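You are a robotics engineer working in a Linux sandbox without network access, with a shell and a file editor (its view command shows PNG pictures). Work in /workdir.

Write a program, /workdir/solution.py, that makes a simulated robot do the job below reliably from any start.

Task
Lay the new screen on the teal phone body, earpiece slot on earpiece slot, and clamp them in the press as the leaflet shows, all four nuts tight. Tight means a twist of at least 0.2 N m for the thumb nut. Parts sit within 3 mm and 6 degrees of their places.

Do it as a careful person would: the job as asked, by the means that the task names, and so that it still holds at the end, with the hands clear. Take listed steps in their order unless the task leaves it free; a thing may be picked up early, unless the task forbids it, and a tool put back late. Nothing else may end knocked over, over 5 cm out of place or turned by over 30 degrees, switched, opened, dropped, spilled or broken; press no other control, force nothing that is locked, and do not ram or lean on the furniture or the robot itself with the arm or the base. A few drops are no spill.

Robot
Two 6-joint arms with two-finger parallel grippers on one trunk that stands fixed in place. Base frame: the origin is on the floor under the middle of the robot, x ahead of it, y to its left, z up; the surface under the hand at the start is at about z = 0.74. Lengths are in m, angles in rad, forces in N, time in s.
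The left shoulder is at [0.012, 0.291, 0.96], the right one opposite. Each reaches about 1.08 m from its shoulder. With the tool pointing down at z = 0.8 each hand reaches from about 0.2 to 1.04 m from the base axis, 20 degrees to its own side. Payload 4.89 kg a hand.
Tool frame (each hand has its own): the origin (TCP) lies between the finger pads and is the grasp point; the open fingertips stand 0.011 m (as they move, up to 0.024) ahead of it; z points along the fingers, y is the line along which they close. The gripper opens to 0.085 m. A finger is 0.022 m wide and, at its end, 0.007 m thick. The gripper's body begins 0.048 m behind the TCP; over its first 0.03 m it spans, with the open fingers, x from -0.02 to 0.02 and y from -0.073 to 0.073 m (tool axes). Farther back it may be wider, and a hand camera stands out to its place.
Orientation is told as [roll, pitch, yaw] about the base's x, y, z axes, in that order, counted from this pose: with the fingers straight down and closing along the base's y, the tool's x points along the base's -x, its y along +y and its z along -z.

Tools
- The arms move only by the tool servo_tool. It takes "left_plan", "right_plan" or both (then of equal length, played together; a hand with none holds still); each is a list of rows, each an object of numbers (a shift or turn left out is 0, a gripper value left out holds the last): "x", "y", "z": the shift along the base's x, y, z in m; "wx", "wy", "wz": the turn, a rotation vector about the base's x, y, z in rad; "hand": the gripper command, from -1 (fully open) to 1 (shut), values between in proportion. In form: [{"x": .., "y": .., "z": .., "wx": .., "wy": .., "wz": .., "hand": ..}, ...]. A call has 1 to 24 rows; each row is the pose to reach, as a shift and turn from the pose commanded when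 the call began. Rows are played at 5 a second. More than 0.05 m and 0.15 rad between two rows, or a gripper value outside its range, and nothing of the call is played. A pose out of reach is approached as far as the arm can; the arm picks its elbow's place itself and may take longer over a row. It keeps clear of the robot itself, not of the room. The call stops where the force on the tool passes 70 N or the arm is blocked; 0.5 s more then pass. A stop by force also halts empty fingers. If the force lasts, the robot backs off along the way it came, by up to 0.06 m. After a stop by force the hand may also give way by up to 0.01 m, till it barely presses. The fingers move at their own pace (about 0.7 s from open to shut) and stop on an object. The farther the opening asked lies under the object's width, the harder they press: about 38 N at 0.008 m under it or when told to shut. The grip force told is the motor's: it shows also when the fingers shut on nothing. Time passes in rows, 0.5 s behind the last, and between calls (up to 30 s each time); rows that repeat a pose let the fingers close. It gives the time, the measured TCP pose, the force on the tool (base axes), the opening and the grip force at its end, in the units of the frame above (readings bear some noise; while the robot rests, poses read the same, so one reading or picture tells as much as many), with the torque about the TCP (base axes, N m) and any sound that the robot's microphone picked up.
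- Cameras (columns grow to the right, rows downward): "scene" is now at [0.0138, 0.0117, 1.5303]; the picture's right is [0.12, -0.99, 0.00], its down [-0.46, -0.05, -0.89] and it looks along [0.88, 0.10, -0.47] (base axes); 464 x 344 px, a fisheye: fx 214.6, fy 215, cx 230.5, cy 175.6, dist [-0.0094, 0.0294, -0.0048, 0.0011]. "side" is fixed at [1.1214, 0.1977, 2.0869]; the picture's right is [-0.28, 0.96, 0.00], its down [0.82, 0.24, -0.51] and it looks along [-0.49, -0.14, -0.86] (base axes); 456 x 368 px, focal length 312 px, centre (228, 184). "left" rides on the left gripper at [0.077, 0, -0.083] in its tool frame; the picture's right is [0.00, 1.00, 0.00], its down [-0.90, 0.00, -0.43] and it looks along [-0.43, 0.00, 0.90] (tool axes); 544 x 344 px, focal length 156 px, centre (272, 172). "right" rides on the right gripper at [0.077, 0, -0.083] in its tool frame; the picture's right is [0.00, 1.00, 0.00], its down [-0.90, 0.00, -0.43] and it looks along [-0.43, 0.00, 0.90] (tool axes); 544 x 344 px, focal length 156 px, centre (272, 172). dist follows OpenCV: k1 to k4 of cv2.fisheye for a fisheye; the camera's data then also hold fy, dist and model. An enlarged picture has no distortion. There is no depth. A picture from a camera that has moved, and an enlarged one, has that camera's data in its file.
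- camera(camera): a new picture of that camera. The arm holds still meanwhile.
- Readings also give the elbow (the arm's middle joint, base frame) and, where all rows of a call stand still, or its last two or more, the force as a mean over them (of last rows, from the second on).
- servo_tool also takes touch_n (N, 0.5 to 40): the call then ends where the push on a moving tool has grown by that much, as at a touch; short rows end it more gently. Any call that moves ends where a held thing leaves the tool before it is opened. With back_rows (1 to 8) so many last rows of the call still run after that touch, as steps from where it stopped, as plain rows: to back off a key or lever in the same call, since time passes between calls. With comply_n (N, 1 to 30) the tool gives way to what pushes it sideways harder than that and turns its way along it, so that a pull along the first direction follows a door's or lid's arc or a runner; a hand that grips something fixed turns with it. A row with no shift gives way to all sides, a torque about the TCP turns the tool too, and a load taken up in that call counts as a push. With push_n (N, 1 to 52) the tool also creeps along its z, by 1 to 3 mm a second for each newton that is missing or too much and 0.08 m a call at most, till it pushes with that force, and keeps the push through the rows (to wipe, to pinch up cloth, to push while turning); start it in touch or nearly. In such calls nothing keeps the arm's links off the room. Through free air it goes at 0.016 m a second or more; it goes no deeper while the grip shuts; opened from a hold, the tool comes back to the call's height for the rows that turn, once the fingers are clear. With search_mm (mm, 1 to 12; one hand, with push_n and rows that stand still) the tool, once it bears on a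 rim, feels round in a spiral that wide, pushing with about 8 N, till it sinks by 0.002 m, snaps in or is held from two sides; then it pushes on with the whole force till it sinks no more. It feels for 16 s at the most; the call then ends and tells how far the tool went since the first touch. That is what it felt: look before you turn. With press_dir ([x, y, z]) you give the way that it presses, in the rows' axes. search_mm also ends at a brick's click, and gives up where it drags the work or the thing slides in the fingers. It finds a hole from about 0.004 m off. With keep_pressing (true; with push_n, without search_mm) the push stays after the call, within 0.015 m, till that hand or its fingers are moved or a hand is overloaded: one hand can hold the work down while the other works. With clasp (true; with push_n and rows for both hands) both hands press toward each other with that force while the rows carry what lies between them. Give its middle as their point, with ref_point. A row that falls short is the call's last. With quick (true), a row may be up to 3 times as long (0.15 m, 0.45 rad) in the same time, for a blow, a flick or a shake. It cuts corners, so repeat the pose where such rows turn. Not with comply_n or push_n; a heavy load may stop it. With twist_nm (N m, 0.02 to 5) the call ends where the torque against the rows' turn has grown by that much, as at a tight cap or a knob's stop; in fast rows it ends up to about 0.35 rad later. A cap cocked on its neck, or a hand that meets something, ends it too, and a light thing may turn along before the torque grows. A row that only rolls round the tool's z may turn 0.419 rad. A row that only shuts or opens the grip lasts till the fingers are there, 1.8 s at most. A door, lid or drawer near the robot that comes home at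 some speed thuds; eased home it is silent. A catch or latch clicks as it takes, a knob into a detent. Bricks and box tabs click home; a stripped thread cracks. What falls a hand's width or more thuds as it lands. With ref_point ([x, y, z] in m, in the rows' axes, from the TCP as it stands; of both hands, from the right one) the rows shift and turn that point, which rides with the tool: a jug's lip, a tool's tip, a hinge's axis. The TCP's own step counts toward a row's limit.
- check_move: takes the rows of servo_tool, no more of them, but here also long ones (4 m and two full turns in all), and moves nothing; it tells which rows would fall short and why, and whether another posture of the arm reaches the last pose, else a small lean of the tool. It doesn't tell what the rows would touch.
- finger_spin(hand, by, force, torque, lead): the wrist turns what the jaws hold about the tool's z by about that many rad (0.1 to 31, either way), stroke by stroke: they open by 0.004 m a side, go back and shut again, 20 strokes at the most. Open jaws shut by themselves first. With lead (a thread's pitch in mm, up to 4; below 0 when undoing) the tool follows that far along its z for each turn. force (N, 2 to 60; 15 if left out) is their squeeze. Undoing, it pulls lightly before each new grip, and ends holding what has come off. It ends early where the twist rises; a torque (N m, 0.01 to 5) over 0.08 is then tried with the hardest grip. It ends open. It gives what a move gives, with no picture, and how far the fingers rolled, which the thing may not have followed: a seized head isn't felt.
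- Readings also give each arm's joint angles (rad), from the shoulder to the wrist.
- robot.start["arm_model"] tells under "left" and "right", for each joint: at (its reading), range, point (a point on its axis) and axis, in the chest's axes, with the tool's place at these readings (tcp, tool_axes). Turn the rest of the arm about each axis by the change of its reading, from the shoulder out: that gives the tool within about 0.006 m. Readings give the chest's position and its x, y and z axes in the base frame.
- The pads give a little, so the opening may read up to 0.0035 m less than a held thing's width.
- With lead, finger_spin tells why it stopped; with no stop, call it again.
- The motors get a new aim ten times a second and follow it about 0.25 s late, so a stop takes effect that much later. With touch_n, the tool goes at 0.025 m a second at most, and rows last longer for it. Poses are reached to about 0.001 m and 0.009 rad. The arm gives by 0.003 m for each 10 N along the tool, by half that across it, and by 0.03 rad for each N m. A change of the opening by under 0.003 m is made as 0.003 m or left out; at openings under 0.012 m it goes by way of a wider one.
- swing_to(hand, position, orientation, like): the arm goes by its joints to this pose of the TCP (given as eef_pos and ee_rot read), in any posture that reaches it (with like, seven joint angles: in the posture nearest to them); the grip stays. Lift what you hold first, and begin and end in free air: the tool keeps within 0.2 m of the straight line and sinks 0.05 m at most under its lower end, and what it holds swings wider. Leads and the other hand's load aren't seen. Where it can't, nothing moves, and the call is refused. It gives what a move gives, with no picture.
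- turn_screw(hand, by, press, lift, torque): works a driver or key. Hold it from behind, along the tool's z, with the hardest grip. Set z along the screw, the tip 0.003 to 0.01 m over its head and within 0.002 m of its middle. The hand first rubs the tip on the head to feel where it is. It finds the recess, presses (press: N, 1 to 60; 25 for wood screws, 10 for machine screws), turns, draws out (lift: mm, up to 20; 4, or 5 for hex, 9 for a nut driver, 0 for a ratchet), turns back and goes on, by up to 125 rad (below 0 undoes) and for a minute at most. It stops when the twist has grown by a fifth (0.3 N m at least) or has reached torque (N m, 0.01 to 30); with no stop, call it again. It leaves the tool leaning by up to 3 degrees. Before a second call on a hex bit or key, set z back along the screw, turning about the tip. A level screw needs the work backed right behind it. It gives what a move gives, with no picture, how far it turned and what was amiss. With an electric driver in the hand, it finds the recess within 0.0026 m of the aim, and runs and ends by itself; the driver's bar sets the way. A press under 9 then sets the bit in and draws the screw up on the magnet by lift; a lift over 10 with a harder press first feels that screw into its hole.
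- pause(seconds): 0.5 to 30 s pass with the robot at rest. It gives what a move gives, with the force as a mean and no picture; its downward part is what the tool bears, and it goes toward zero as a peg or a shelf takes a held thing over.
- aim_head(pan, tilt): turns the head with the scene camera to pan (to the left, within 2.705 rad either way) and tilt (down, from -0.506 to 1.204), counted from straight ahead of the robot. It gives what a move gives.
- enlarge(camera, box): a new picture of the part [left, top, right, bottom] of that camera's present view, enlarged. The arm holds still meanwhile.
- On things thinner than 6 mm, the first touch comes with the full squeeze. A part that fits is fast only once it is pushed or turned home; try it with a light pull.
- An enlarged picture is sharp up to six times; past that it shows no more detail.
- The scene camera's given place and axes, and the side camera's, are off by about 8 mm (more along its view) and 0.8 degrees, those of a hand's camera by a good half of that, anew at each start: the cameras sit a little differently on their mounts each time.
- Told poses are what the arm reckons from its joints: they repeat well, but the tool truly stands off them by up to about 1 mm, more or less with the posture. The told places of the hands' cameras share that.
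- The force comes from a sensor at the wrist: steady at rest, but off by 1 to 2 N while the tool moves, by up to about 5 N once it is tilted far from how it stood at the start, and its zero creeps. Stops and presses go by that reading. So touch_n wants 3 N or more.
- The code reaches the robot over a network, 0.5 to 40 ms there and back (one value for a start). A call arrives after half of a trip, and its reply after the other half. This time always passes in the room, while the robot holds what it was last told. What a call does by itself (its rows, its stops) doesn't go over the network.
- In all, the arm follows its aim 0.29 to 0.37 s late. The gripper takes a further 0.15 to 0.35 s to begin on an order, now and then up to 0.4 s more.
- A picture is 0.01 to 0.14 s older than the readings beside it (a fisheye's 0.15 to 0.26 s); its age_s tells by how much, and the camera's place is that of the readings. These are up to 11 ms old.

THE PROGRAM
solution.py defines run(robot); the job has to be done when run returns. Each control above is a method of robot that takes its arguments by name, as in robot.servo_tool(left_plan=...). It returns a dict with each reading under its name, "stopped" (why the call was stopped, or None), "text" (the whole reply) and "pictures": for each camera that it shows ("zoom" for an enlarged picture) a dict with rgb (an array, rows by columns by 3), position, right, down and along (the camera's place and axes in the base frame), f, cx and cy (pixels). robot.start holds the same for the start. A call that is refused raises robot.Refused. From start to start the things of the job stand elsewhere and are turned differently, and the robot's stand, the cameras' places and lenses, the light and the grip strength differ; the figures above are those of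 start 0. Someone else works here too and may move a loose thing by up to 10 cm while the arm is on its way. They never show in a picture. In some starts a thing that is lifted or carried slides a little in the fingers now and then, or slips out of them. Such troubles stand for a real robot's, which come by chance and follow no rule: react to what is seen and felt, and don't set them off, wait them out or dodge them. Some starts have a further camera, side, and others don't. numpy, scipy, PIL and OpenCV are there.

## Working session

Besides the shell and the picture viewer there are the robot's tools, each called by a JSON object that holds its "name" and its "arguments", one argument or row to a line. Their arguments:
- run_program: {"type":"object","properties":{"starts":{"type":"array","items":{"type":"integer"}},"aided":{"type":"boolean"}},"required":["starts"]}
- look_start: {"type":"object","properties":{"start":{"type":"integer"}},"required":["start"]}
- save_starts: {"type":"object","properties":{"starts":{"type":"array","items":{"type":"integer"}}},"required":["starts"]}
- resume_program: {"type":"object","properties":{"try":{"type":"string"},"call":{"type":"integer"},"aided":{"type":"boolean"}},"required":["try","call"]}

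Start 0 reads:
t: 0.0
left_eef_pos: [0.5522, 0.0956, 0.9918]
left_ee_rot: [0.0, 0.0, 0.0]
left_ft_force: [0.0, 0.0, 0.0]
left_ft_torque: [0.0, 0.0, 0.0]
left_grip_width: 0.0853
left_grasp_force: 0.0
left_joint angles: [0.354, 0.255, 0.0, 1.674, 1.929, 1.571, 0.354]
left_elbow: [0.1581, 0.3763, 1.3708]
right_eef_pos: [0.6804, -0.3785, 1.0884]
right_ee_rot: [-0.002, 0.0, 0.002]
right_ft_force: [0.0, 0.0, 0.0]
right_ft_torque: [0.0, 0.0, 0.0]
right_grip_width: 0.0853
right_grasp_force: 0.1
right_joint angles: [-0.15, 0.279, 0.0, 1.389, 1.669, 1.573, -0.15]
right_elbow: [0.1769, -0.43, 1.369]
chest position: [0.0001, 0.0001, 0.9599]
chest axes: [[1.0, 0.0004, 0.0], [-0.0004, 1.0, 0.0], [0.0, 0.0, 1.0]]
head pan, tilt: [0.117, 0.485]
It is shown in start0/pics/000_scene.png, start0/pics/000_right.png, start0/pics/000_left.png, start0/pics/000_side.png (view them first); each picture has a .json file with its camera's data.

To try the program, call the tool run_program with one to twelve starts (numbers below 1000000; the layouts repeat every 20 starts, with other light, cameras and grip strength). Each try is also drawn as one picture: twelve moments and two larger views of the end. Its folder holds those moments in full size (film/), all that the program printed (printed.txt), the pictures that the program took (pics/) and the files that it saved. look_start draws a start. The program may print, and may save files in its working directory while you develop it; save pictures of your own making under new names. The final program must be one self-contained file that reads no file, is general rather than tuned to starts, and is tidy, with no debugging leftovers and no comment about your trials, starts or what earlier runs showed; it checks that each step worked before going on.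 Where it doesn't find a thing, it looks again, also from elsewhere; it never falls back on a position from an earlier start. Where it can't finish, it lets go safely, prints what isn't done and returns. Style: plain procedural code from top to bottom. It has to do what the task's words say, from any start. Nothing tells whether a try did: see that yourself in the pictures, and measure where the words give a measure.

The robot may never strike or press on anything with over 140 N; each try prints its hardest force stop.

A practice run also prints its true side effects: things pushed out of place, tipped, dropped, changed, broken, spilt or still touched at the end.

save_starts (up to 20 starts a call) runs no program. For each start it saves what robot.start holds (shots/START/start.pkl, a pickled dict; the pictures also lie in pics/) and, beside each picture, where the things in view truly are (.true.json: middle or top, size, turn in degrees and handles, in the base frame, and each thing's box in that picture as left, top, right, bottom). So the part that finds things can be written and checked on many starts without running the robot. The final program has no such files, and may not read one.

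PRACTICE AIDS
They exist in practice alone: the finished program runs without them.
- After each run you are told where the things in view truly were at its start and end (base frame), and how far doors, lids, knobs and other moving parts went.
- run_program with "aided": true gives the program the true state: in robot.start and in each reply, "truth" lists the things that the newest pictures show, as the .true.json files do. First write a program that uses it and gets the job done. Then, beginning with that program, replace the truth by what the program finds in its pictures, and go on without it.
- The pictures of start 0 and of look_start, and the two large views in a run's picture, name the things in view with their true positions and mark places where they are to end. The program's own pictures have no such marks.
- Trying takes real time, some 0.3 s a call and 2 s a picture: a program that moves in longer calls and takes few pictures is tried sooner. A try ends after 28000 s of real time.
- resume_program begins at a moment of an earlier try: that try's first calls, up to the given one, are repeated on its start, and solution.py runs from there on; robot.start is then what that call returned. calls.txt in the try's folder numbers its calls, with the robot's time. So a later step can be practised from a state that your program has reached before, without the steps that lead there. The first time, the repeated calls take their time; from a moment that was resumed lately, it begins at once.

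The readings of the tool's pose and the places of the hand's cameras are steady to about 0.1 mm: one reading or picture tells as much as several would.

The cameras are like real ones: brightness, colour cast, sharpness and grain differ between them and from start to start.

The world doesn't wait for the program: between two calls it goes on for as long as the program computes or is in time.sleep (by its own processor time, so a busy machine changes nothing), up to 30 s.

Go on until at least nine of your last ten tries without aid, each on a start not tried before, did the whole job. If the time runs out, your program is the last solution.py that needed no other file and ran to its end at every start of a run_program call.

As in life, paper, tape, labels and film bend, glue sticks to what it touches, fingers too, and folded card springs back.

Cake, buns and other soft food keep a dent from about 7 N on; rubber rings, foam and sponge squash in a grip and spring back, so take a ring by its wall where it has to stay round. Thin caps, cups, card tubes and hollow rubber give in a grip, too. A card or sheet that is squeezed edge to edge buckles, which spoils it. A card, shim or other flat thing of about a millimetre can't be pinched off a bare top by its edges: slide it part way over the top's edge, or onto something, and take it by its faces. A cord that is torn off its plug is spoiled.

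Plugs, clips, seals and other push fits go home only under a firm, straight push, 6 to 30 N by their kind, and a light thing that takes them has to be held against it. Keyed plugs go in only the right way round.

```bash
cd /workdir; ls -laR . | head -50; cat start0/pics/*.json; nproc; free -g; python3 -c "import cv2, scipy, numpy; print(cv2.__version__, scipy.__version__, numpy.__version__)"
```

```text
.:
total 16
drwxr-xr-x  4 agent agent 4096 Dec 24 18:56 .
drwxr-xr-x 22 root  root  4096 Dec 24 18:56 ..
drwxr-xr-x  2 agent agent 4096 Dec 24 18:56 pics
drwxr-xr-x  3 agent agent 4096 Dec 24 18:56 start0

./pics:
total 8
drwxr-xr-x 2 agent agent 4096 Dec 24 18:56 .
drwxr-xr-x 4 agent agent 4096 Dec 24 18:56 ..

./start0:
total 12
drwxr-xr-x 3 agent agent 4096 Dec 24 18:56 .
drwxr-xr-x 4 agent agent 4096 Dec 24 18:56 ..
drwxr-xr-x 2 agent agent 4096 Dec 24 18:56 pics

./start0/pics:
total 1072
drwxr-xr-x 2 agent agent   4096 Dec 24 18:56 .
drwxr-xr-x 3 agent agent   4096 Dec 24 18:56 ..
-rw-r--r-- 1 agent agent    192 Jan  1  1970 000_left.json
-rw-r--r-- 1 agent agent 310897 Jan  1  1970 000_left.png
-rw-r--r-- 1 agent agent    198 Jan  1  1970 000_right.json
-rw-r--r-- 1 agent agent 248592 Jan  1  1970 000_right.png
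-rw-r--r-- 1 agent agent    272 Jan  1  1970 000_scene.json
-rw-r--r-- 1 agent agent 212543 Jan  1  1970 000_scene.png
-rw-r--r-- 1 agent agent    196 Jan  1  1970 000_side.json
-rw-r--r-- 1 agent agent 296215 Jan  1  1970 000_side.png
{"position": [0.4762, 0.0956, 1.0751], "right": [-0.0001, 1.0, 0.0001], "down": [0.9027, 0.0, 0.4303], "along": [0.4303, 0.0002, -0.9027], "f": 156.3, "cx": 272.0, "cy": 172.0, "age_s": 0.043}{"position": [0.6031, -0.3781, 1.1713], "right": [-0.0005, 1.0, -0.0016], "down": [0.9029, 0.0011, 0.4299], "along": [0.4299, -0.0012, -0.9029], "f": 156.3, "cx": 272.0, "cy": 172.0, "age_s": 0.034}{"position": [0.0138, 0.0117, 1.5303], "right": [0.1164, -0.9932, 0.0], "down": [-0.4625, -0.0542, -0.885], "along": [0.879, 0.103, -0.4657], "f": 214.6, "cx": 230.5, "cy": 175.6, "fy": 215.0, "dist": [-0.0094, 0.0294, -0.0048, 0.0011], "model": "fisheye", "age_s": 0.183}{"position": [1.1214, 0.1977, 2.0869], "right": [-0.2767, 0.961, 0.0], "down": [0.8248, 0.2375, -0.5131], "along": [-0.4931, -0.142, -0.8583], "f": 311.6, "cx": 228.0, "cy": 184.0, "age_s": 0.054}2
               total        used        free      shared  buff/cache   available
Mem:               3           0           3           0           0           3
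Swap:              0           0           0
4.12.0 1.16.1 2.3.5
```

View /workdir/start0/pics/000_scene.png

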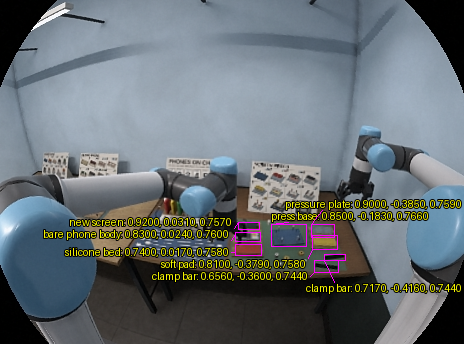

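View /workdir/start0/pics/000_right.png

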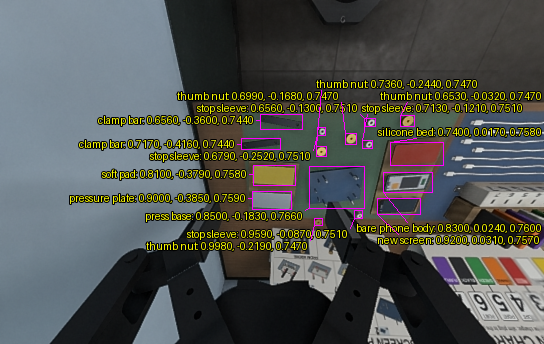

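View /workdir/start0/pics/000_left.png

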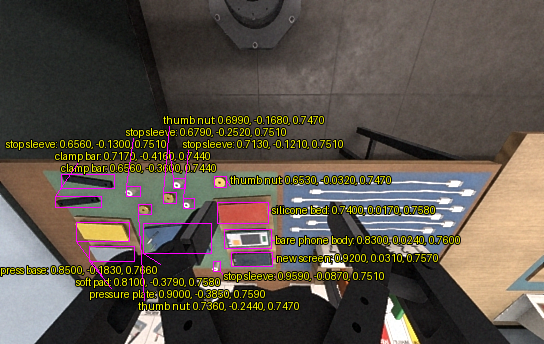

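View /workdir/start0/pics/000_side.png

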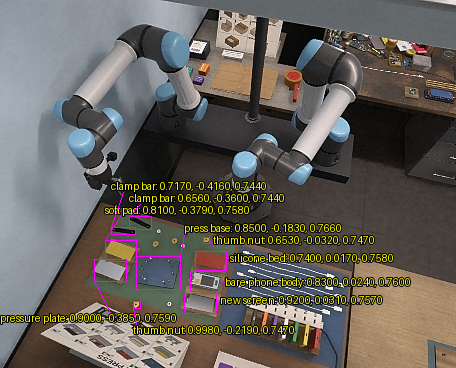

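{"name": "save_starts", "arguments": {
  "starts": [0,1,2,3,4,5,6,7,8,9,10,11,12,13,14,15,16,17,18,19]
}}

```text
shots/0: start.pkl, pics/000_scene.true.json, pics/000_right.true.json, pics/000_left.true.json, pics/000_side.true.json
shots/1: start.pkl, pics/000_scene.true.json, pics/000_right.true.json, pics/000_left.true.json, pics/000_side.true.json
shots/2: start.pkl, pics/000_scene.true.json, pics/000_right.true.json, pics/000_left.true.json, pics/000_side.true.json
shots/3: start.pkl, pics/000_scene.true.json, pics/000_right.true.json, pics/000_left.true.json, pics/000_side.true.json
shots/4: start.pkl, pics/000_scene.true.json, pics/000_right.true.json, pics/000_left.true.json, pics/000_side.true.json
shots/5: start.pkl, pics/000_scene.true.json, pics/000_right.true.json, pics/000_left.true.json, pics/000_side.true.json
shots/6: start.pkl, pics/000_scene.true.json, pics/000_right.true.json, pics/000_left.true.json, pics/000_side.true.json
shots/7: start.pkl, pics/000_scene.true.json, pics/000_right.true.json, pics/000_left.true.json, pics/000_side.true.json
shots/8: start.pkl, pics/000_scene.true.json, pics/000_right.true.json, pics/000_left.true.json, pics/000_side.true.json
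shots/9: start.pkl, pics/000_scene.true.json, pics/000_right.true.json, pics/000_left.true.json, pics/000_side.true.json
shots/10: start.pkl, pics/000_scene.true.json, pics/000_right.true.json, pics/000_left.true.json, pics/000_side.true.json
shots/11: start.pkl, pics/000_scene.true.json, pics/000_right.true.json, pics/000_left.true.json, pics/000_side.true.json
shots/12: start.pkl, pics/000_scene.true.json, pics/000_right.true.json, pics/000_left.true.json, pics/000_side.true.json
shots/13: start.pkl, pics/000_scene.true.json, pics/000_right.true.json, pics/000_left.true.json, pics/000_side.true.json
shots/14: start.pkl, pics/000_scene.true.json, pics/000_right.true.json, pics/000_left.true.json, pics/000_side.true.json
shots/15: start.pkl, pics/000_scene.true.json, pics/000_right.true.json, pics/000_left.true.json, pics/000_side.true.json
shots/16: start.pkl, pics/000_scene.true.json, pics/000_right.true.json, pics/000_left.true.json, pics/000_side.true.json
shots/17: start.pkl, pics/000_scene.true.json, pics/000_right.true.json, pics/000_left.true.json, pics/000_side.true.json
shots/18: start.pkl, pics/000_scene.true.json, pics/000_right.true.json, pics/000_left.true.json, pics/000_side.true.json
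shots/19: start.pkl, pics/000_scene.true.json, pics/000_right.true.json, pics/000_left.true.json, pics/000_side.true.json
```

```bash
cd /workdir; ls shots/0 shots/0/pics; cat shots/0/pics/000_scene.true.json; echo; cat shots/0/pics/000_right.true.json; python3 -c "
import pickle
s=pickle.load(open('shots/0/start.pkl','rb'))
for k,v in s.items():
    if k!='pictures': print(k,':',v)
    else:
        for c,p in v.items(): print(c,{a:(b if a!='rgb' else b.shape) for a,b in p.items()})
"
```

```text
shots/0:
pics
start.pkl

shots/0/pics:
000_left.json
000_left.png
000_left.true.json
000_right.json
000_right.png
000_right.true.json
000_scene.json
000_scene.png
000_scene.true.json
000_side.json
000_side.png
000_side.true.json
{"time_s": 0.0, "things": [{"name": "press base", "centre": [0.85, -0.183, 0.766], "size": [0.16, 0.116, 0.053], "yaw": -82.0, "tilt": 0, "foot_top_z": [0.74, 0.793], "box": [271, 224, 306, 246]}, {"name": "silicone bed", "centre": [0.74, 0.017, 0.758], "size": [0.124, 0.059, 0.004], "yaw": -86.0, "tilt": 0, "foot_top_z": [0.756, 0.76], "box": [235, 244, 261, 255]}, {"name": "bare phone body", "centre": [0.83, 0.024, 0.76], "size": [0.124, 0.059, 0.007], "yaw": -86.0, "tilt": 0, "foot_top_z": [0.756, 0.763], "box": [235, 232, 260, 241]}, {"name": "new screen", "centre": [0.92, 0.031, 0.757], "size": [0.121, 0.056, 0.002], "yaw": -86.0, "tilt": 0, "foot_top_z": [0.756, 0.758], "box": [238, 222, 259, 229]}, {"name": "soft pad", "centre": [0.81, -0.379, 0.758], "size": [0.124, 0.059, 0.004], "yaw": -93.0, "tilt": 0, "foot_top_z": [0.756, 0.76], "box": [312, 235, 337, 249]}, {"name": "pressure plate", "centre": [0.9, -0.385, 0.759], "size": [0.124, 0.059, 0.006], "yaw": -93.0, "tilt": 0, "foot_top_z": [0.756, 0.762], "box": [311, 224, 334, 237]}, {"name":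 "clamp bar", "centre": [0.656, -0.36, 0.744], "size": [0.018, 0.11, 0.008], "yaw": 170.0, "tilt": 0, "foot_top_z": [0.74, 0.748], "box": [314, 260, 338, 272]}, {"name": "clamp bar", "centre": [0.717, -0.416, 0.744], "size": [0.018, 0.11, 0.008], "yaw": 7.0, "tilt": 0, "foot_top_z": [0.74, 0.748], "box": [324, 254, 345, 260]}, {"name": "stop sleeve", "centre": [0.713, -0.121, 0.751], "size": [0.016, 0.016, 0.023], "yaw": -172.0, "tilt": 0, "foot_top_z": [0.74, 0.763]}, {"name": "stop sleeve", "centre": [0.656, -0.13, 0.751], "size": [0.016, 0.016, 0.023], "yaw": -125.0, "tilt": 0, "foot_top_z": [0.74, 0.763]}, {"name": "stop sleeve", "centre": [0.679, -0.252, 0.751], "size": [0.016, 0.016, 0.023], "yaw": 78.0, "tilt": 0, "foot_top_z": [0.74, 0.763]}, {"name": "stop sleeve", "centre": [0.959, -0.087, 0.751], "size": [0.016, 0.016, 0.023], "yaw": -86.0, "tilt": 0, "foot_top_z": [0.74, 0.763]}, {"name": "thumb nut", "centre": [0.653, -0.032, 0.747], "size": [0.026, 0.026, 0.014], "yaw": -108.0, "tilt": 0, "foot_top_z": [0.74, 0.754]}, {"name": "thumb nut", "centre": [0.998, -0.219, 0.747], "size": [0.026, 0.026, 0.014], "yaw": 161.0, "tilt": 0, "foot_top_z": [0.74, 0.754]}, {"name": "thumb nut", "centre": [0.699, -0.168, 0.747], "size": [0.026, 0.026, 0.014], "yaw": -17.0, "tilt": 0, "foot_top_z": [0.74, 0.754]}, {"name": "thumb nut", "centre": [0.736, -0.244, 0.747], "size": [0.026, 0.026, 0.014], "yaw": -5.0, "tilt": 0, "foot_top_z": [0.74, 0.754]}]}
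{"time_s": 0.0, "things": [{"name": "press base", "centre": [0.85, -0.183, 0.766], "size": [0.16, 0.116, 0.053], "yaw": -82.0, "tilt": 0, "foot_top_z": [0.74, 0.793], "box": [309, 166, 364, 208]}, {"name": "silicone bed", "centre": [0.74, 0.017, 0.758], "size": [0.124, 0.059, 0.004], "yaw": -86.0, "tilt": 0, "foot_top_z": [0.756, 0.76], "box": [390, 142, 443, 165]}, {"name": "bare phone body", "centre": [0.83, 0.024, 0.76], "size": [0.124, 0.059, 0.007], "yaw": -86.0, "tilt": 0, "foot_top_z": [0.756, 0.763], "box": [383, 172, 432, 192]}, {"name": "new screen", "centre": [0.92, 0.031, 0.757], "size": [0.121, 0.056, 0.002], "yaw": -86.0, "tilt": 0, "foot_top_z": [0.756, 0.758], "box": [377, 198, 420, 214]}, {"name": "soft pad", "centre": [0.81, -0.379, 0.758], "size": [0.124, 0.059, 0.004], "yaw": -93.0, "tilt": 0, "foot_top_z": [0.756, 0.76], "box": [253, 165, 295, 185]}, {"name": "pressure plate", "centre": [0.9, -0.385, 0.759], "size": [0.124, 0.059, 0.006], "yaw": -93.0, "tilt": 0, "foot_top_z": [0.756, 0.762], "box": [252, 191, 291, 209]}, {"name": "clamp bar", "centre": [0.656, -0.36, 0.744], "size": [0.018, 0.11, 0.008], "yaw": 170.0, "tilt": 0, "foot_top_z": [0.74, 0.748], "box": [260, 114, 302, 129]}, {"name": "clamp bar", "centre": [0.717, -0.416, 0.744], "size": [0.018, 0.11, 0.008], "yaw": 7.0, "tilt": 0, "foot_top_z": [0.74, 0.748], "box": [241, 138, 280, 149]}, {"name": "stop sleeve", "centre": [0.713, -0.121, 0.751], "size": [0.016, 0.016, 0.023], "yaw": -172.0, "tilt": 0, "foot_top_z": [0.74, 0.763], "box": [362, 140, 372, 148]}, {"name": "stop sleeve", "centre": [0.656, -0.13, 0.751], "size": [0.016, 0.016, 0.023], "yaw": -125.0, "tilt": 0, "foot_top_z": [0.74, 0.763], "box": [364, 118, 375, 126]}, {"name": "stop sleeve", "centre": [0.679, -0.252, 0.751],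 "size": [0.016, 0.016, 0.023], "yaw": 78.0, "tilt": 0, "foot_top_z": [0.74, 0.763], "box": [317, 127, 325, 135]}, {"name": "stop sleeve", "centre": [0.959, -0.087, 0.751], "size": [0.016, 0.016, 0.023], "yaw": -86.0, "tilt": 0, "foot_top_z": [0.74, 0.763], "box": [354, 210, 362, 218]}, {"name": "thumb nut", "centre": [0.653, -0.032, 0.747], "size": [0.026, 0.026, 0.014], "yaw": -108.0, "tilt": 0, "foot_top_z": [0.74, 0.754], "box": [400, 115, 414, 126]}, {"name": "thumb nut", "centre": [0.998, -0.219, 0.747], "size": [0.026, 0.026, 0.014], "yaw": 161.0, "tilt": 0, "foot_top_z": [0.74, 0.754], "box": [314, 218, 322, 225]}, {"name": "thumb nut", "centre": [0.699, -0.168, 0.747], "size": [0.026, 0.026, 0.014], "yaw": -17.0, "tilt": 0, "foot_top_z": [0.74, 0.754], "box": [345, 133, 356, 144]}, {"name": "thumb nut", "centre": [0.736, -0.244, 0.747], "size": [0.026, 0.026, 0.014], "yaw": -5.0, "tilt": 0, "foot_top_z": [0.74, 0.754], "box": [316, 146, 326, 156]}]}stopped : None
text : t: 0.0
left_eef_pos: [0.5522, 0.0956, 0.9918]
left_ee_rot: [0.0, 0.0, 0.0]
left_ft_force: [0.0, 0.0, 0.0]
left_ft_torque: [0.0, 0.0, 0.0]
left_grip_width: 0.0853
left_grasp_force: 0.0
left_joint angles: [0.354, 0.255, 0.0, 1.674, 1.929, 1.571, 0.354]
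left_elbow: [0.1581, 0.3763, 1.3708]
right_eef_pos: [0.6804, -0.3785, 1.0884]
right_ee_rot: [-0.002, 0.0, 0.002]
right_ft_force: [0.0, 0.0, 0.0]
right_ft_torque: [0.0, 0.0, 0.0]
right_grip_width: 0.0853
right_grasp_force: 0.1
right_joint angles: [-0.15, 0.279, 0.0, 1.389, 1.669, 1.573, -0.15]
right_elbow: [0.1769, -0.43, 1.369]
chest position: [0.0001, 0.0001, 0.9599]
chest axes: [[1.0, 0.0004, 0.0], [-0.0004, 1.0, 0.0], [0.0, 0.0, 1.0]]
head pan, tilt: [0.117, 0.485]
t : 0.0
left_eef_pos : [0.5522, 0.0956, 0.9918]
left_ee_rot : [0.0, 0.0, 0.0]
left_ft_force : [0.0, 0.0, 0.0]
left_ft_torque : [0.0, 0.0, 0.0]
left_grip_width : 0.0853
left_grasp_force : 0.0
left_joint angles : [0.354, 0.255, 0.0, 1.674, 1.929, 1.571, 0.354]
left_elbow : [0.1581, 0.3763, 1.3708]
right_eef_pos : [0.6804, -0.3785, 1.0884]
right_ee_rot : [-0.002, 0.0, 0.002]
right_ft_force : [0.0, 0.0, 0.0]
right_ft_torque : [0.0, 0.0, 0.0]
right_grip_width : 0.0853
right_grasp_force : 0.1
right_joint angles : [-0.15, 0.279, 0.0, 1.389, 1.669, 1.573, -0.15]
right_elbow : [0.1769, -0.43, 1.369]
chest position : [0.0001, 0.0001, 0.9599]
chest axes : [[1.0, 0.0004, 0.0], [-0.0004, 1.0, 0.0], [0.0, 0.0, 1.0]]
head pan, tilt : [0.117, 0.485]
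scene {'position': array([0.0138, 0.0117, 1.5303]), 'right': array([ 0.1164, -0.9932,  0.    ]), 'down': array([-0.4625, -0.0542, -0.885 ]), 'along': array([ 0.879 ,  0.103 , -0.4657]), 'f': 214.6, 'cx': 230.5, 'cy': 175.6, 'fy': 215.0, 'dist': array([-0.0094,  0.0294, -0.0048,  0.0011]), 'model': 'fisheye', 'age_s': 0.183, 'rgb': (344, 464, 3)}
right {'position': array([ 0.6031, -0.3781,  1.1713]), 'right': array([-5.0e-04,  1.0e+00, -1.6e-03]), 'down': array([0.9029, 0.0011, 0.4299]), 'along': array([ 0.4299, -0.0012, -0.9029]), 'f': 156.3, 'cx': 272.0, 'cy': 172.0, 'age_s': 0.034, 'rgb': (344, 544, 3)}
left {'position': array([0.4762, 0.0956, 1.0751]), 'right': array([-1.e-04,  1.e+00,  1.e-04]), 'down': array([0.9027, 0.    , 0.4303]), 'along': array([ 4.303e-01,  2.000e-04, -9.027e-01]), 'f': 156.3, 'cx': 272.0, 'cy': 172.0, 'age_s': 0.043, 'rgb': (344, 544, 3)}
side {'position': array([1.1214, 0.1977, 2.0869]), 'right': array([-0.2767,  0.961 ,  0.    ]), 'down': array([ 0.8248,  0.2375, -0.5131]), 'along': array([-0.4931, -0.142 , -0.8583]), 'f': 311.6, 'cx': 228.0, 'cy': 184.0, 'age_s': 0.054, 'rgb': (368, 456, 3)}
arm_model : {'left': {'at': [0.35378, 0.25447, 0.0, 1.67429, 1.92859, 1.57045, 0.35413], 'range': [[-2.96706, 2.96706], [-1.65806, 1.95477], [0.0, 0.0], [0.03491, 2.86234], [-1.15192, 4.76475], [-2.96706, 2.96706], [-3.05433, 3.05433]], 'point': [[0.06, 0.42, 0.0], [0.0122, 0.2905, 0.0], [0.0122, 0.2905, 0.0], [0.158, 0.3764, 0.4113], [0.5024, 0.2491, 0.274], [0.4584, 0.13, 0.274], [0.5521, 0.0953, 0.174]], 'axis': [[0.0, 0.0, -1.0], [0.3465, 0.9381, 0.0], [0.0, 0.0, 0.0], [0.3465, 0.9381, 0.0], [-0.3465, -0.9381, 0.0], [0.9381, -0.3465, -0.0001], [0.0002, 0.0002, 1.0]], 'slides': [False, False, False, False, False, False, False], 'tcp': [0.5521, 0.0953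, 0.0319], 'tool_axes': [[-1.0, -0.0003, 0.0002], [-0.0003, 1.0, -0.0002], [-0.0002, -0.0002, -1.0]]}, 'right': {'at': [-0.1501, 0.27855, 0.0, 1.38998, 1.66888, 1.57289, -0.1508], 'range': [[-2.96706, 2.96706], [-1.65806, 1.95477], [0.0, 0.0], [0.03491, 2.86234], [-1.15192, 4.76475], [-2.96706, 2.96706], [-3.05433, 3.05433]], 'point': [[0.06, -0.42, 0.0], [0.0806, -0.2836, 0.0], [0.0806, -0.2836, 0.0], [0.1766, -0.4306, 0.4086], [0.5624, -0.4889, 0.3704], [0.5814, -0.3634, 0.3704], [0.6802, -0.3785, 0.2704]], 'axis': [[0.0, 0.0, 1.0], [0.1496, 0.9887, 0.0], [0.0, 0.0, 0.0], [0.1496, 0.9887, 0.0], [-0.1496, -0.9887, 0.0], [-0.9887, 0.1496, -0.0003], [0.0, -0.0021, -1.0]], 'slides': [False, False, False, False, False, False, False], 'tcp': [0.6802, -0.3788, 0.1283], 'tool_axes': [[-1.0, -0.0006, 0.0], [-0.0006, 1.0, -0.0021], [0.0, -0.0021, -1.0]]}}
```

```bash
cd /workdir; cat > summ.py <<'E'
import pickle, json, glob, numpy as np
from PIL import Image
for i in range(20):
    s=pickle.load(open(f'shots/{i}/start.pkl','rb'))
    print('==',i, s['left_eef_pos'], s['right_eef_pos'], s['left_ee_rot'], s['right_ee_rot'], s['head pan, tilt'], s['chest position'], list(s['pictures']))
    seen={}
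    for f in sorted(glob.glob(f'shots/{i}/pics/*.true.json')):
        for t in json.load(open(f))['things']:
            seen[(t['name'],tuple(t['centre']))]=t
    for t in sorted(seen.values(), key=lambda t:t['name']):
        print('   ',t['name'],t['centre'],t['size'],t['yaw'],t['foot_top_z'])
E
python3 summ.py | head -150
python3 - <<'E'
import pickle, numpy as np
from PIL import Image
ims=[pickle.load(open(f'/workdir/shots/{i}/start.pkl','rb'))['pictures']['scene']['rgb'] for i in range(20)]
Image.fromarray(np.vstack([np.hstack(ims[r*4:r*4+4]) for r in range(5)])).save('/workdir/m_scene.png')
E
```

```text
== 0 [0.5522, 0.0956, 0.9918] [0.6804, -0.3785, 1.0884] [0.0, 0.0, 0.0] [-0.002, 0.0, 0.002] [0.117, 0.485] [0.0001, 0.0001, 0.9599] ['scene', 'right', 'left', 'side']
    bare phone body [0.83, 0.024, 0.76] [0.124, 0.059, 0.007] -86.0 [0.756, 0.763]
    clamp bar [0.656, -0.36, 0.744] [0.018, 0.11, 0.008] 170.0 [0.74, 0.748]
    clamp bar [0.717, -0.416, 0.744] [0.018, 0.11, 0.008] 7.0 [0.74, 0.748]
    new screen [0.92, 0.031, 0.757] [0.121, 0.056, 0.002] -86.0 [0.756, 0.758]
    press base [0.85, -0.183, 0.766] [0.16, 0.116, 0.053] -82.0 [0.74, 0.793]
    pressure plate [0.9, -0.385, 0.759] [0.124, 0.059, 0.006] -93.0 [0.756, 0.762]
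    silicone bed [0.74, 0.017, 0.758] [0.124, 0.059, 0.004] -86.0 [0.756, 0.76]
    soft pad [0.81, -0.379, 0.758] [0.124, 0.059, 0.004] -93.0 [0.756, 0.76]
    stop sleeve [0.713, -0.121, 0.751] [0.016, 0.016, 0.023] -172.0 [0.74, 0.763]
    stop sleeve [0.656, -0.13, 0.751] [0.016, 0.016, 0.023] -125.0 [0.74, 0.763]
    stop sleeve [0.679, -0.252, 0.751] [0.016, 0.016, 0.023] 78.0 [0.74, 0.763]
    stop sleeve [0.959, -0.087, 0.751] [0.016, 0.016, 0.023] -86.0 [0.74, 0.763]
    thumb nut [0.653, -0.032, 0.747] [0.026, 0.026, 0.014] -108.0 [0.74, 0.754]
    thumb nut [0.998, -0.219, 0.747] [0.026, 0.026, 0.014] 161.0 [0.74, 0.754]
    thumb nut [0.699, -0.168, 0.747] [0.026, 0.026, 0.014] -17.0 [0.74, 0.754]
    thumb nut [0.736, -0.244, 0.747] [0.026, 0.026, 0.014] -5.0 [0.74, 0.754]
== 1 [0.6391, 0.0964, 1.0249] [0.5139, -0.4438, 1.05] [0.0, 0.0, 0.0] [0.0, 0.0, 0.002] [-0.086, 0.602] [-0.0, 0.0, 0.9601] ['scene', 'right', 'left', 'side']
    bare phone body [0.75, 0.004, 0.76] [0.124, 0.059, 0.007] -93.0 [0.756, 0.763]
    clamp bar [0.679, -0.463, 0.744] [0.018, 0.11, 0.008] -3.0 [0.74, 0.748]
    clamp bar [0.557, -0.367, 0.744] [0.018, 0.11, 0.008] 13.0 [0.74, 0.748]
    new screen [0.84, -0.001, 0.757] [0.121, 0.056, 0.002] -93.0 [0.756, 0.758]
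    press base [0.724, -0.181, 0.766] [0.16, 0.116, 0.053] -97.0 [0.74, 0.793]
    pressure plate [0.849, -0.414, 0.759] [0.124, 0.059, 0.006] -93.0 [0.756, 0.762]
    silicone bed [0.66, 0.009, 0.758] [0.124, 0.059, 0.004] -93.0 [0.756, 0.76]
    soft pad [0.759, -0.409, 0.758] [0.124, 0.059, 0.004] -93.0 [0.756, 0.76]
    stop sleeve [0.576, 0.017, 0.751] [0.016, 0.016, 0.023] 122.0 [0.74, 0.763]
    stop sleeve [0.616, -0.387, 0.751] [0.016, 0.016, 0.023] 171.0 [0.74, 0.763]
    stop sleeve [0.625, -0.109, 0.751] [0.016, 0.016, 0.023] -7.0 [0.74, 0.763]
    stop sleeve [0.853, -0.281, 0.751] [0.016, 0.016, 0.023] -28.0 [0.74, 0.763]
    thumb nut [0.583, -0.09, 0.747] [0.026, 0.026, 0.014] -2.0 [0.74, 0.754]
    thumb nut [0.661, -0.32, 0.747] [0.026, 0.026, 0.014] -177.0 [0.74, 0.754]
    thumb nut [0.604, -0.151, 0.747] [0.026, 0.026, 0.014] 74.0 [0.74, 0.754]
    thumb nut [0.592, -0.264, 0.747] [0.026, 0.026, 0.014] -4.0 [0.74, 0.754]
== 2 [0.5936, 0.1106, 0.9963] [0.4859, -0.4402, 1.0894] [0.0, 0.0, 0.002] [0.0, 0.0, 0.0] [-0.302, 0.902] [0.0, 0.0001, 0.9601] ['scene', 'right', 'left', 'side']
    bare phone body [0.652, 0.026, 0.76] [0.124, 0.059, 0.007] -92.0 [0.756, 0.763]
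    clamp bar [0.57, -0.408, 0.744] [0.018, 0.11, 0.008] 0.0 [0.74, 0.748]
    clamp bar [0.49, -0.411, 0.744] [0.018, 0.11, 0.008] -2.0 [0.74, 0.748]
    new screen [0.742, 0.024, 0.757] [0.121, 0.056, 0.002] -92.0 [0.756, 0.758]
    press base [0.661, -0.184, 0.766] [0.16, 0.116, 0.053] -89.0 [0.74, 0.793]
    pressure plate [0.738, -0.404, 0.759] [0.124, 0.059, 0.006] -90.0 [0.756, 0.762]
    silicone bed [0.562, 0.029, 0.758] [0.124, 0.059, 0.004] -92.0 [0.756, 0.76]
    soft pad [0.648, -0.404, 0.758] [0.124, 0.059, 0.004] -90.0 [0.756, 0.76]
    stop sleeve [0.567, -0.324, 0.751] [0.016, 0.016, 0.023] -179.0 [0.74, 0.763]
    stop sleeve [0.493, -0.002, 0.751] [0.016, 0.016, 0.023] -34.0 [0.74, 0.763]
    stop sleeve [0.475, -0.316, 0.751] [0.016, 0.016, 0.023] 122.0 [0.74, 0.763]
    stop sleeve [0.445, 0.012, 0.751] [0.016, 0.016, 0.023] 171.0 [0.74, 0.763]
    thumb nut [0.763, -0.175, 0.747] [0.026, 0.026, 0.014] -85.0 [0.74, 0.754]
    thumb nut [0.556, -0.241, 0.747] [0.026, 0.026, 0.014] -7.0 [0.74, 0.754]
    thumb nut [0.438, -0.224, 0.747] [0.026, 0.026, 0.014] 45.0 [0.74, 0.754]
    thumb nut [0.531, -0.17, 0.747] [0.026, 0.026, 0.014] -99.0 [0.74, 0.754]
== 3 [0.56, -0.0232, 1.0072] [0.5042, -0.5571, 1.0502] [0.0, 0.0, 0.002] [0.0, 0.0, 0.0] [-0.569, 1.192] [0.0001, 0.0001, 0.9599] ['scene', 'right', 'left', 'side']
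    bare phone body [0.705, -0.08, 0.76] [0.124, 0.059, 0.007] -92.0 [0.756, 0.763]
    clamp bar [0.615, -0.637, 0.744] [0.018, 0.11, 0.008] -80.0 [0.74, 0.748]
    clamp bar [0.625, -0.503, 0.744] [0.018, 0.11, 0.008] 166.0 [0.74, 0.748]
    new screen [0.795, -0.082, 0.757] [0.121, 0.056, 0.002] -92.0 [0.756, 0.758]
    press base [0.803, -0.284, 0.766] [0.16, 0.116, 0.053] 177.0 [0.74, 0.793]
    pressure plate [0.8, -0.475, 0.759] [0.124, 0.059, 0.006] -90.0 [0.756, 0.762]
    silicone bed [0.615, -0.077, 0.758] [0.124, 0.059, 0.004] -92.0 [0.756, 0.76]
    soft pad [0.71, -0.475, 0.758] [0.124, 0.059, 0.004] -90.0 [0.756, 0.76]
    stop sleeve [0.876, -0.104, 0.751] [0.016, 0.016, 0.023] 146.0 [0.74, 0.763]
    stop sleeve [0.639, -0.357, 0.751] [0.016, 0.016, 0.023] -5.0 [0.74, 0.763]
    stop sleeve [0.884, -0.448, 0.751] [0.016, 0.016, 0.023] 0.0 [0.74, 0.763]
    stop sleeve [0.641, -0.195, 0.751] [0.016, 0.016, 0.023] -57.0 [0.74, 0.763]
    thumb nut [0.627, -0.307, 0.747] [0.026, 0.026, 0.014] -104.0 [0.74, 0.754]
    thumb nut [0.541, -0.216, 0.747] [0.026, 0.026, 0.014] 27.0 [0.74, 0.754]
    thumb nut [0.562, -0.341, 0.747] [0.026, 0.026, 0.014] -71.0 [0.74, 0.754]
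    thumb nut [0.539, -0.058, 0.747] [0.026, 0.026, 0.014] -51.0 [0.74, 0.754]
== 4 [0.5594, 0.0393, 1.0459] [0.4612, -0.5464, 0.9977] [-0.002, 0.0, 0.002] [0.0, 0.002, 0.0] [-0.456, 0.965] [0.0002, 0.0, 0.96] ['scene', 'right', 'left', 'side']
    bare phone body [0.85, -0.07, 0.76] [0.124, 0.059, 0.007] -100.0 [0.756, 0.763]
    clamp bar [0.68, -0.467, 0.744] [0.018, 0.11, 0.008] -6.0 [0.74, 0.748]
    clamp bar [0.637, -0.455, 0.744] [0.018, 0.11, 0.008] 2.0 [0.74, 0.748]
    new screen [0.939, -0.086, 0.757] [0.121, 0.056, 0.002] -100.0 [0.756, 0.758]
    press base [0.89, -0.294, 0.766] [0.16, 0.116, 0.053] -101.0 [0.74, 0.793]
    pressure plate [0.914, -0.529, 0.759] [0.124, 0.059, 0.006] -118.0 [0.756, 0.762]
    silicone bed [0.762, -0.054, 0.758] [0.124, 0.059, 0.004] -100.0 [0.756, 0.76]
    soft pad [0.835, -0.486, 0.758] [0.124, 0.059, 0.004] -118.0 [0.756, 0.76]
    stop sleeve [0.728, -0.392, 0.751] [0.016, 0.016, 0.023] 14.0 [0.74, 0.763]
    stop sleeve [0.749, -0.309, 0.751] [0.016, 0.016, 0.023] -90.0 [0.74, 0.763]
    stop sleeve [0.692, -0.21, 0.751] [0.016, 0.016, 0.023] -150.0 [0.74, 0.763]
    stop sleeve [0.731, -0.431, 0.751] [0.016, 0.016, 0.023] -13.0 [0.74, 0.763]
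    thumb nut [0.769, -0.254, 0.747] [0.026, 0.026, 0.014] 76.0 [0.74, 0.754]
    thumb nut [0.665, -0.106, 0.747] [0.026, 0.026, 0.014] 55.0 [0.74, 0.754]
    thumb nut [0.672, -0.287, 0.747] [0.026, 0.026, 0.014] 80.0 [0.74, 0.754]
    thumb nut [0.682, -0.6, 0.747] [0.026, 0.026, 0.014] -64.0 [0.74, 0.754]
== 5 [0.6049, 0.0865, 1.0053] [0.5555, -0.4442, 1.0703] [0.0, 0.0, 0.0] [0.0, 0.0, 0.0] [-0.623, 0.965] [0.0, 0.0001, 0.9599] ['scene', 'right', 'left', 'side']
    bare phone body [0.652, -0.087, 0.76] [0.124, 0.059, 0.007] -87.0 [0.756, 0.763]
    clamp bar [0.525, -0.444, 0.744] [0.018, 0.11, 0.008] 53.0 [0.74, 0.748]
    clamp bar [0.544, -0.6, 0.744] [0.018, 0.11, 0.008] 44.0 [0.74, 0.748]
    new screen [0.742, -0.082, 0.757] [0.121, 0.056, 0.002] -87.0 [0.756, 0.758]
    press base [0.711, -0.279, 0.766] [0.16, 0.116, 0.053] -97.0 [0.74, 0.793]
    pressure plate [0.767, -0.496, 0.759] [0.124, 0.059, 0.006] -97.0 [0.756, 0.762]
    silicone bed [0.563, -0.092, 0.758] [0.124, 0.059, 0.004] -87.0 [0.756, 0.76]
    soft pad [0.677, -0.484, 0.758] [0.124, 0.059, 0.004] -97.0 [0.756, 0.76]
    stop sleeve [0.847, -0.212, 0.751] [0.016, 0.016, 0.023] -84.0 [0.74, 0.763]
    stop sleeve [0.513, -0.345, 0.751] [0.016, 0.016, 0.023] -122.0 [0.74, 0.763]
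    stop sleeve [0.477, -0.163, 0.751] [0.016, 0.016, 0.023] 69.0 [0.74, 0.763]
    stop sleeve [0.618, -0.197, 0.751] [0.016, 0.016, 0.023] -79.0 [0.74, 0.763]
    thumb nut [0.844, -0.158, 0.747] [0.026, 0.026, 0.014] -45.0 [0.74, 0.754]
    thumb nut [0.497, -0.282, 0.747] [0.026, 0.026, 0.014] 39.0 [0.74, 0.754]
    thumb nut [0.593, -0.291, 0.747] [0.026, 0.026, 0.014] 119.0 [0.74, 0.754]
    thumb nut [0.485, -0.034, 0.747] [0.026, 0.026, 0.014] -102.0 [0.74, 0.754]
== 6 [0.5516, 0.0989, 1.0343] [0.439, -0.3482, 1.083] [0.0, -0.002, 0.0] [0.0, 0.0, 0.0] [-0.637, 0.607] [0.0002, 0.0001, 0.9601] ['scene', 'right', 'left', 'side']
    bare phone body [0.61, 0.015, 0.76] [0.124, 0.059, 0.007] -90.0 [0.756, 0.763]
    clamp bar [0.465, -0.398, 0.744] [0.018, 0.11, 0.008] -20.0 [0.74, 0.748]
    clamp bar [0.525, -0.343, 0.744] [0.018, 0.11, 0.008] -2.0 [0.74, 0.748]
    new screen [0.7, 0.015, 0.757] [0.121, 0.056, 0.002] -90.0 [0.756, 0.758]
    press base [0.627, -0.181, 0.766] [0.16, 0.116, 0.053] -97.0 [0.74, 0.793]
    pressure plate [0.705, -0.371, 0.759] [0.124, 0.059, 0.006] -72.0 [0.756, 0.762]
    silicone bed [0.52, 0.015, 0.758] [0.124, 0.059, 0.004] -90.0 [0.756, 0.76]
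    soft pad [0.62, -0.399, 0.758] [0.124, 0.059, 0.004] -72.0 [0.756, 0.76]
    stop sleeve [0.477, -0.295, 0.751] [0.016, 0.016, 0.023] 53.0 [0.74, 0.763]
    stop sleeve [0.53, -0.158, 0.751] [0.016, 0.016, 0.023] -51.0 [0.74, 0.763]
    stop sleeve [0.767, 0.012, 0.751] [0.016, 0.016, 0.023] 22.0 [0.74, 0.763]
    stop sleeve [0.527, -0.223, 0.751] [0.016, 0.016, 0.023] 119.0 [0.74, 0.763]
    thumb nut [0.487, -0.159, 0.747] [0.026, 0.026, 0.014] 112.0 [0.74, 0.754]
    thumb nut [0.728, -0.206, 0.747] [0.026, 0.026, 0.014] 102.0 [0.74, 0.754]
    thumb nut [0.434, -0.094, 0.747] [0.026, 0.026, 0.014] 78.0 [0.74, 0.754]
    thumb nut [0.445, 0.051, 0.747] [0.026, 0.026, 0.014] -162.0 [0.74, 0.754]
== 7 [0.5452, 0.1298, 1.0081] [0.5051, -0.4414, 1.0572] [0.0, 0.001, 0.0] [0.002, 0.0, 0.0] [-0.546, 0.513] [0.0003, -0.0001, 0.96] ['scene', 'right', 'left', 'side']
    bare phone body [0.735, 0.02, 0.76] [0.124, 0.059, 0.007] -95.0 [0.756, 0.763]
    clamp bar [0.568, -0.419, 0.744] [0.018, 0.11, 0.008] 11.0 [0.74, 0.748]
    clamp bar [0.644, -0.44, 0.744] [0.018, 0.11, 0.008] -177.0 [0.74, 0.748]
    new screen [0.824, 0.013, 0.757] [0.121, 0.056, 0.002] -95.0 [0.756, 0.758]
    press base [0.752, -0.168, 0.766] [0.16, 0.116, 0.053] -89.0 [0.74, 0.793]
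    pressure plate [0.803, -0.379, 0.759] [0.124, 0.059, 0.006] -90.0 [0.756, 0.762]
    silicone bed [0.645, 0.028, 0.758] [0.124, 0.059, 0.004] -95.0 [0.756, 0.76]
    slim plug [0.558, 0.158, 0.743] [0.007, 0.012, 0.034] 90.0 [0.74, 0.747]
    soft pad [0.713, -0.379, 0.758] [0.124, 0.059, 0.004] -90.0 [0.756, 0.76]
    stop sleeve [0.658, -0.277, 0.751] [0.016, 0.016, 0.023] -76.0 [0.74, 0.763]
    stop sleeve [0.59, -0.305, 0.751] [0.016, 0.016, 0.023] 46.0 [0.74, 0.763]
    stop sleeve [0.87, -0.398, 0.751] [0.016, 0.016, 0.023] 129.0 [0.74, 0.763]
    thumb nut [0.565, 0.043, 0.747] [0.026, 0.026, 0.014] -38.0 [0.74, 0.754]
    thumb nut [0.552, -0.061, 0.747] [0.026, 0.026, 0.014] -10.0 [0.74, 0.754]
    thumb nut [0.531, -0.31, 0.747] [0.026, 0.026, 0.014] 156.0 [0.74, 0.754]
    thumb nut [0.573, -0.204, 0.747] [0.026, 0.026, 0.014] -19.0 [0.74, 0.754]
== 8 [0.5408, 0.1489, 1.0636] [0.4858, -0.4257, 1.0562] [0.0, -0.002, 0.002] [-0.002, 0.0, 0.002] [-0.246, 0.86] [-0.0001, 0.0, 0.96] ['scene', 'right', 'left', 'side']
    bare phone body [0.66, 0.015, 0.76] [0.124, 0.059, 0.007] -90.0 [0.756, 0.763]
    clamp bar [0.556, -0.492, 0.744] [0.018, 0.11, 0.008] -40.0 [0.74, 0.748]
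    clamp bar [0.83, -0.36, 0.744] [0.018, 0.11, 0.008] -3.0 [0.74, 0.748]
    new screen [0.75, 0.015, 0.757] [0.121, 0.056, 0.002] -90.0 [0.756, 0.758]
    press base [0.73, -0.164, 0.766] [0.16, 0.116, 0.053] -97.0 [0.74, 0.793]
    pressure plate [0.749, -0.388, 0.759] [0.124, 0.059, 0.006] -91.0 [0.756, 0.762]
    silicone bed [0.57, 0.015, 0.758] [0.124, 0.059, 0.004] -90.0 [0.756, 0.76]
    soft pad [0.659, -0.387, 0.758] [0.124, 0.059, 0.004] -91.0 [0.756, 0.76]
    stop sleeve [0.695, 0.136, 0.751] [0.016, 0.016, 0.023] -3.0 [0.74, 0.763]
    stop sleeve [0.825, -0.054, 0.751] [0.016, 0.016, 0.023] 179.0 [0.74, 0.763]
    stop sleeve [0.597, -0.262, 0.751] [0.016, 0.016, 0.023] -96.0 [0.74, 0.763]
    stop sleeve [0.594, -0.148, 0.751] [0.016, 0.016, 0.023] -98.0 [0.74, 0.763]
    thumb nut [0.571, -0.197, 0.747] [0.026, 0.026, 0.014] -106.0 [0.74, 0.754]Traceback (most recent call last):
  File "/workdir/summ.py", line 5, in <module>
    print('==',i, s['left_eef_pos'], s['right_eef_pos'], s['left_ee_rot'], s['right_ee_rot'], s['head pan, tilt'], s['chest position'], list(s['pictures']))
    ~~~~~^^^^^^^^^^^^^^^^^^^^^^^^^^^^^^^^^^^^^^^^^^^^^^^^^^^^^^^^^^^^^^^^^^^^^^^^^^^^^^^^^^^^^^^^^^^^^^^^^^^^^^^^^^^^^^^^^^^^^^^^^^^^^^^^^^^^^^^^^^^^^^^^^^^
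BrokenPipeError: [Errno 32] Broken pipe
```

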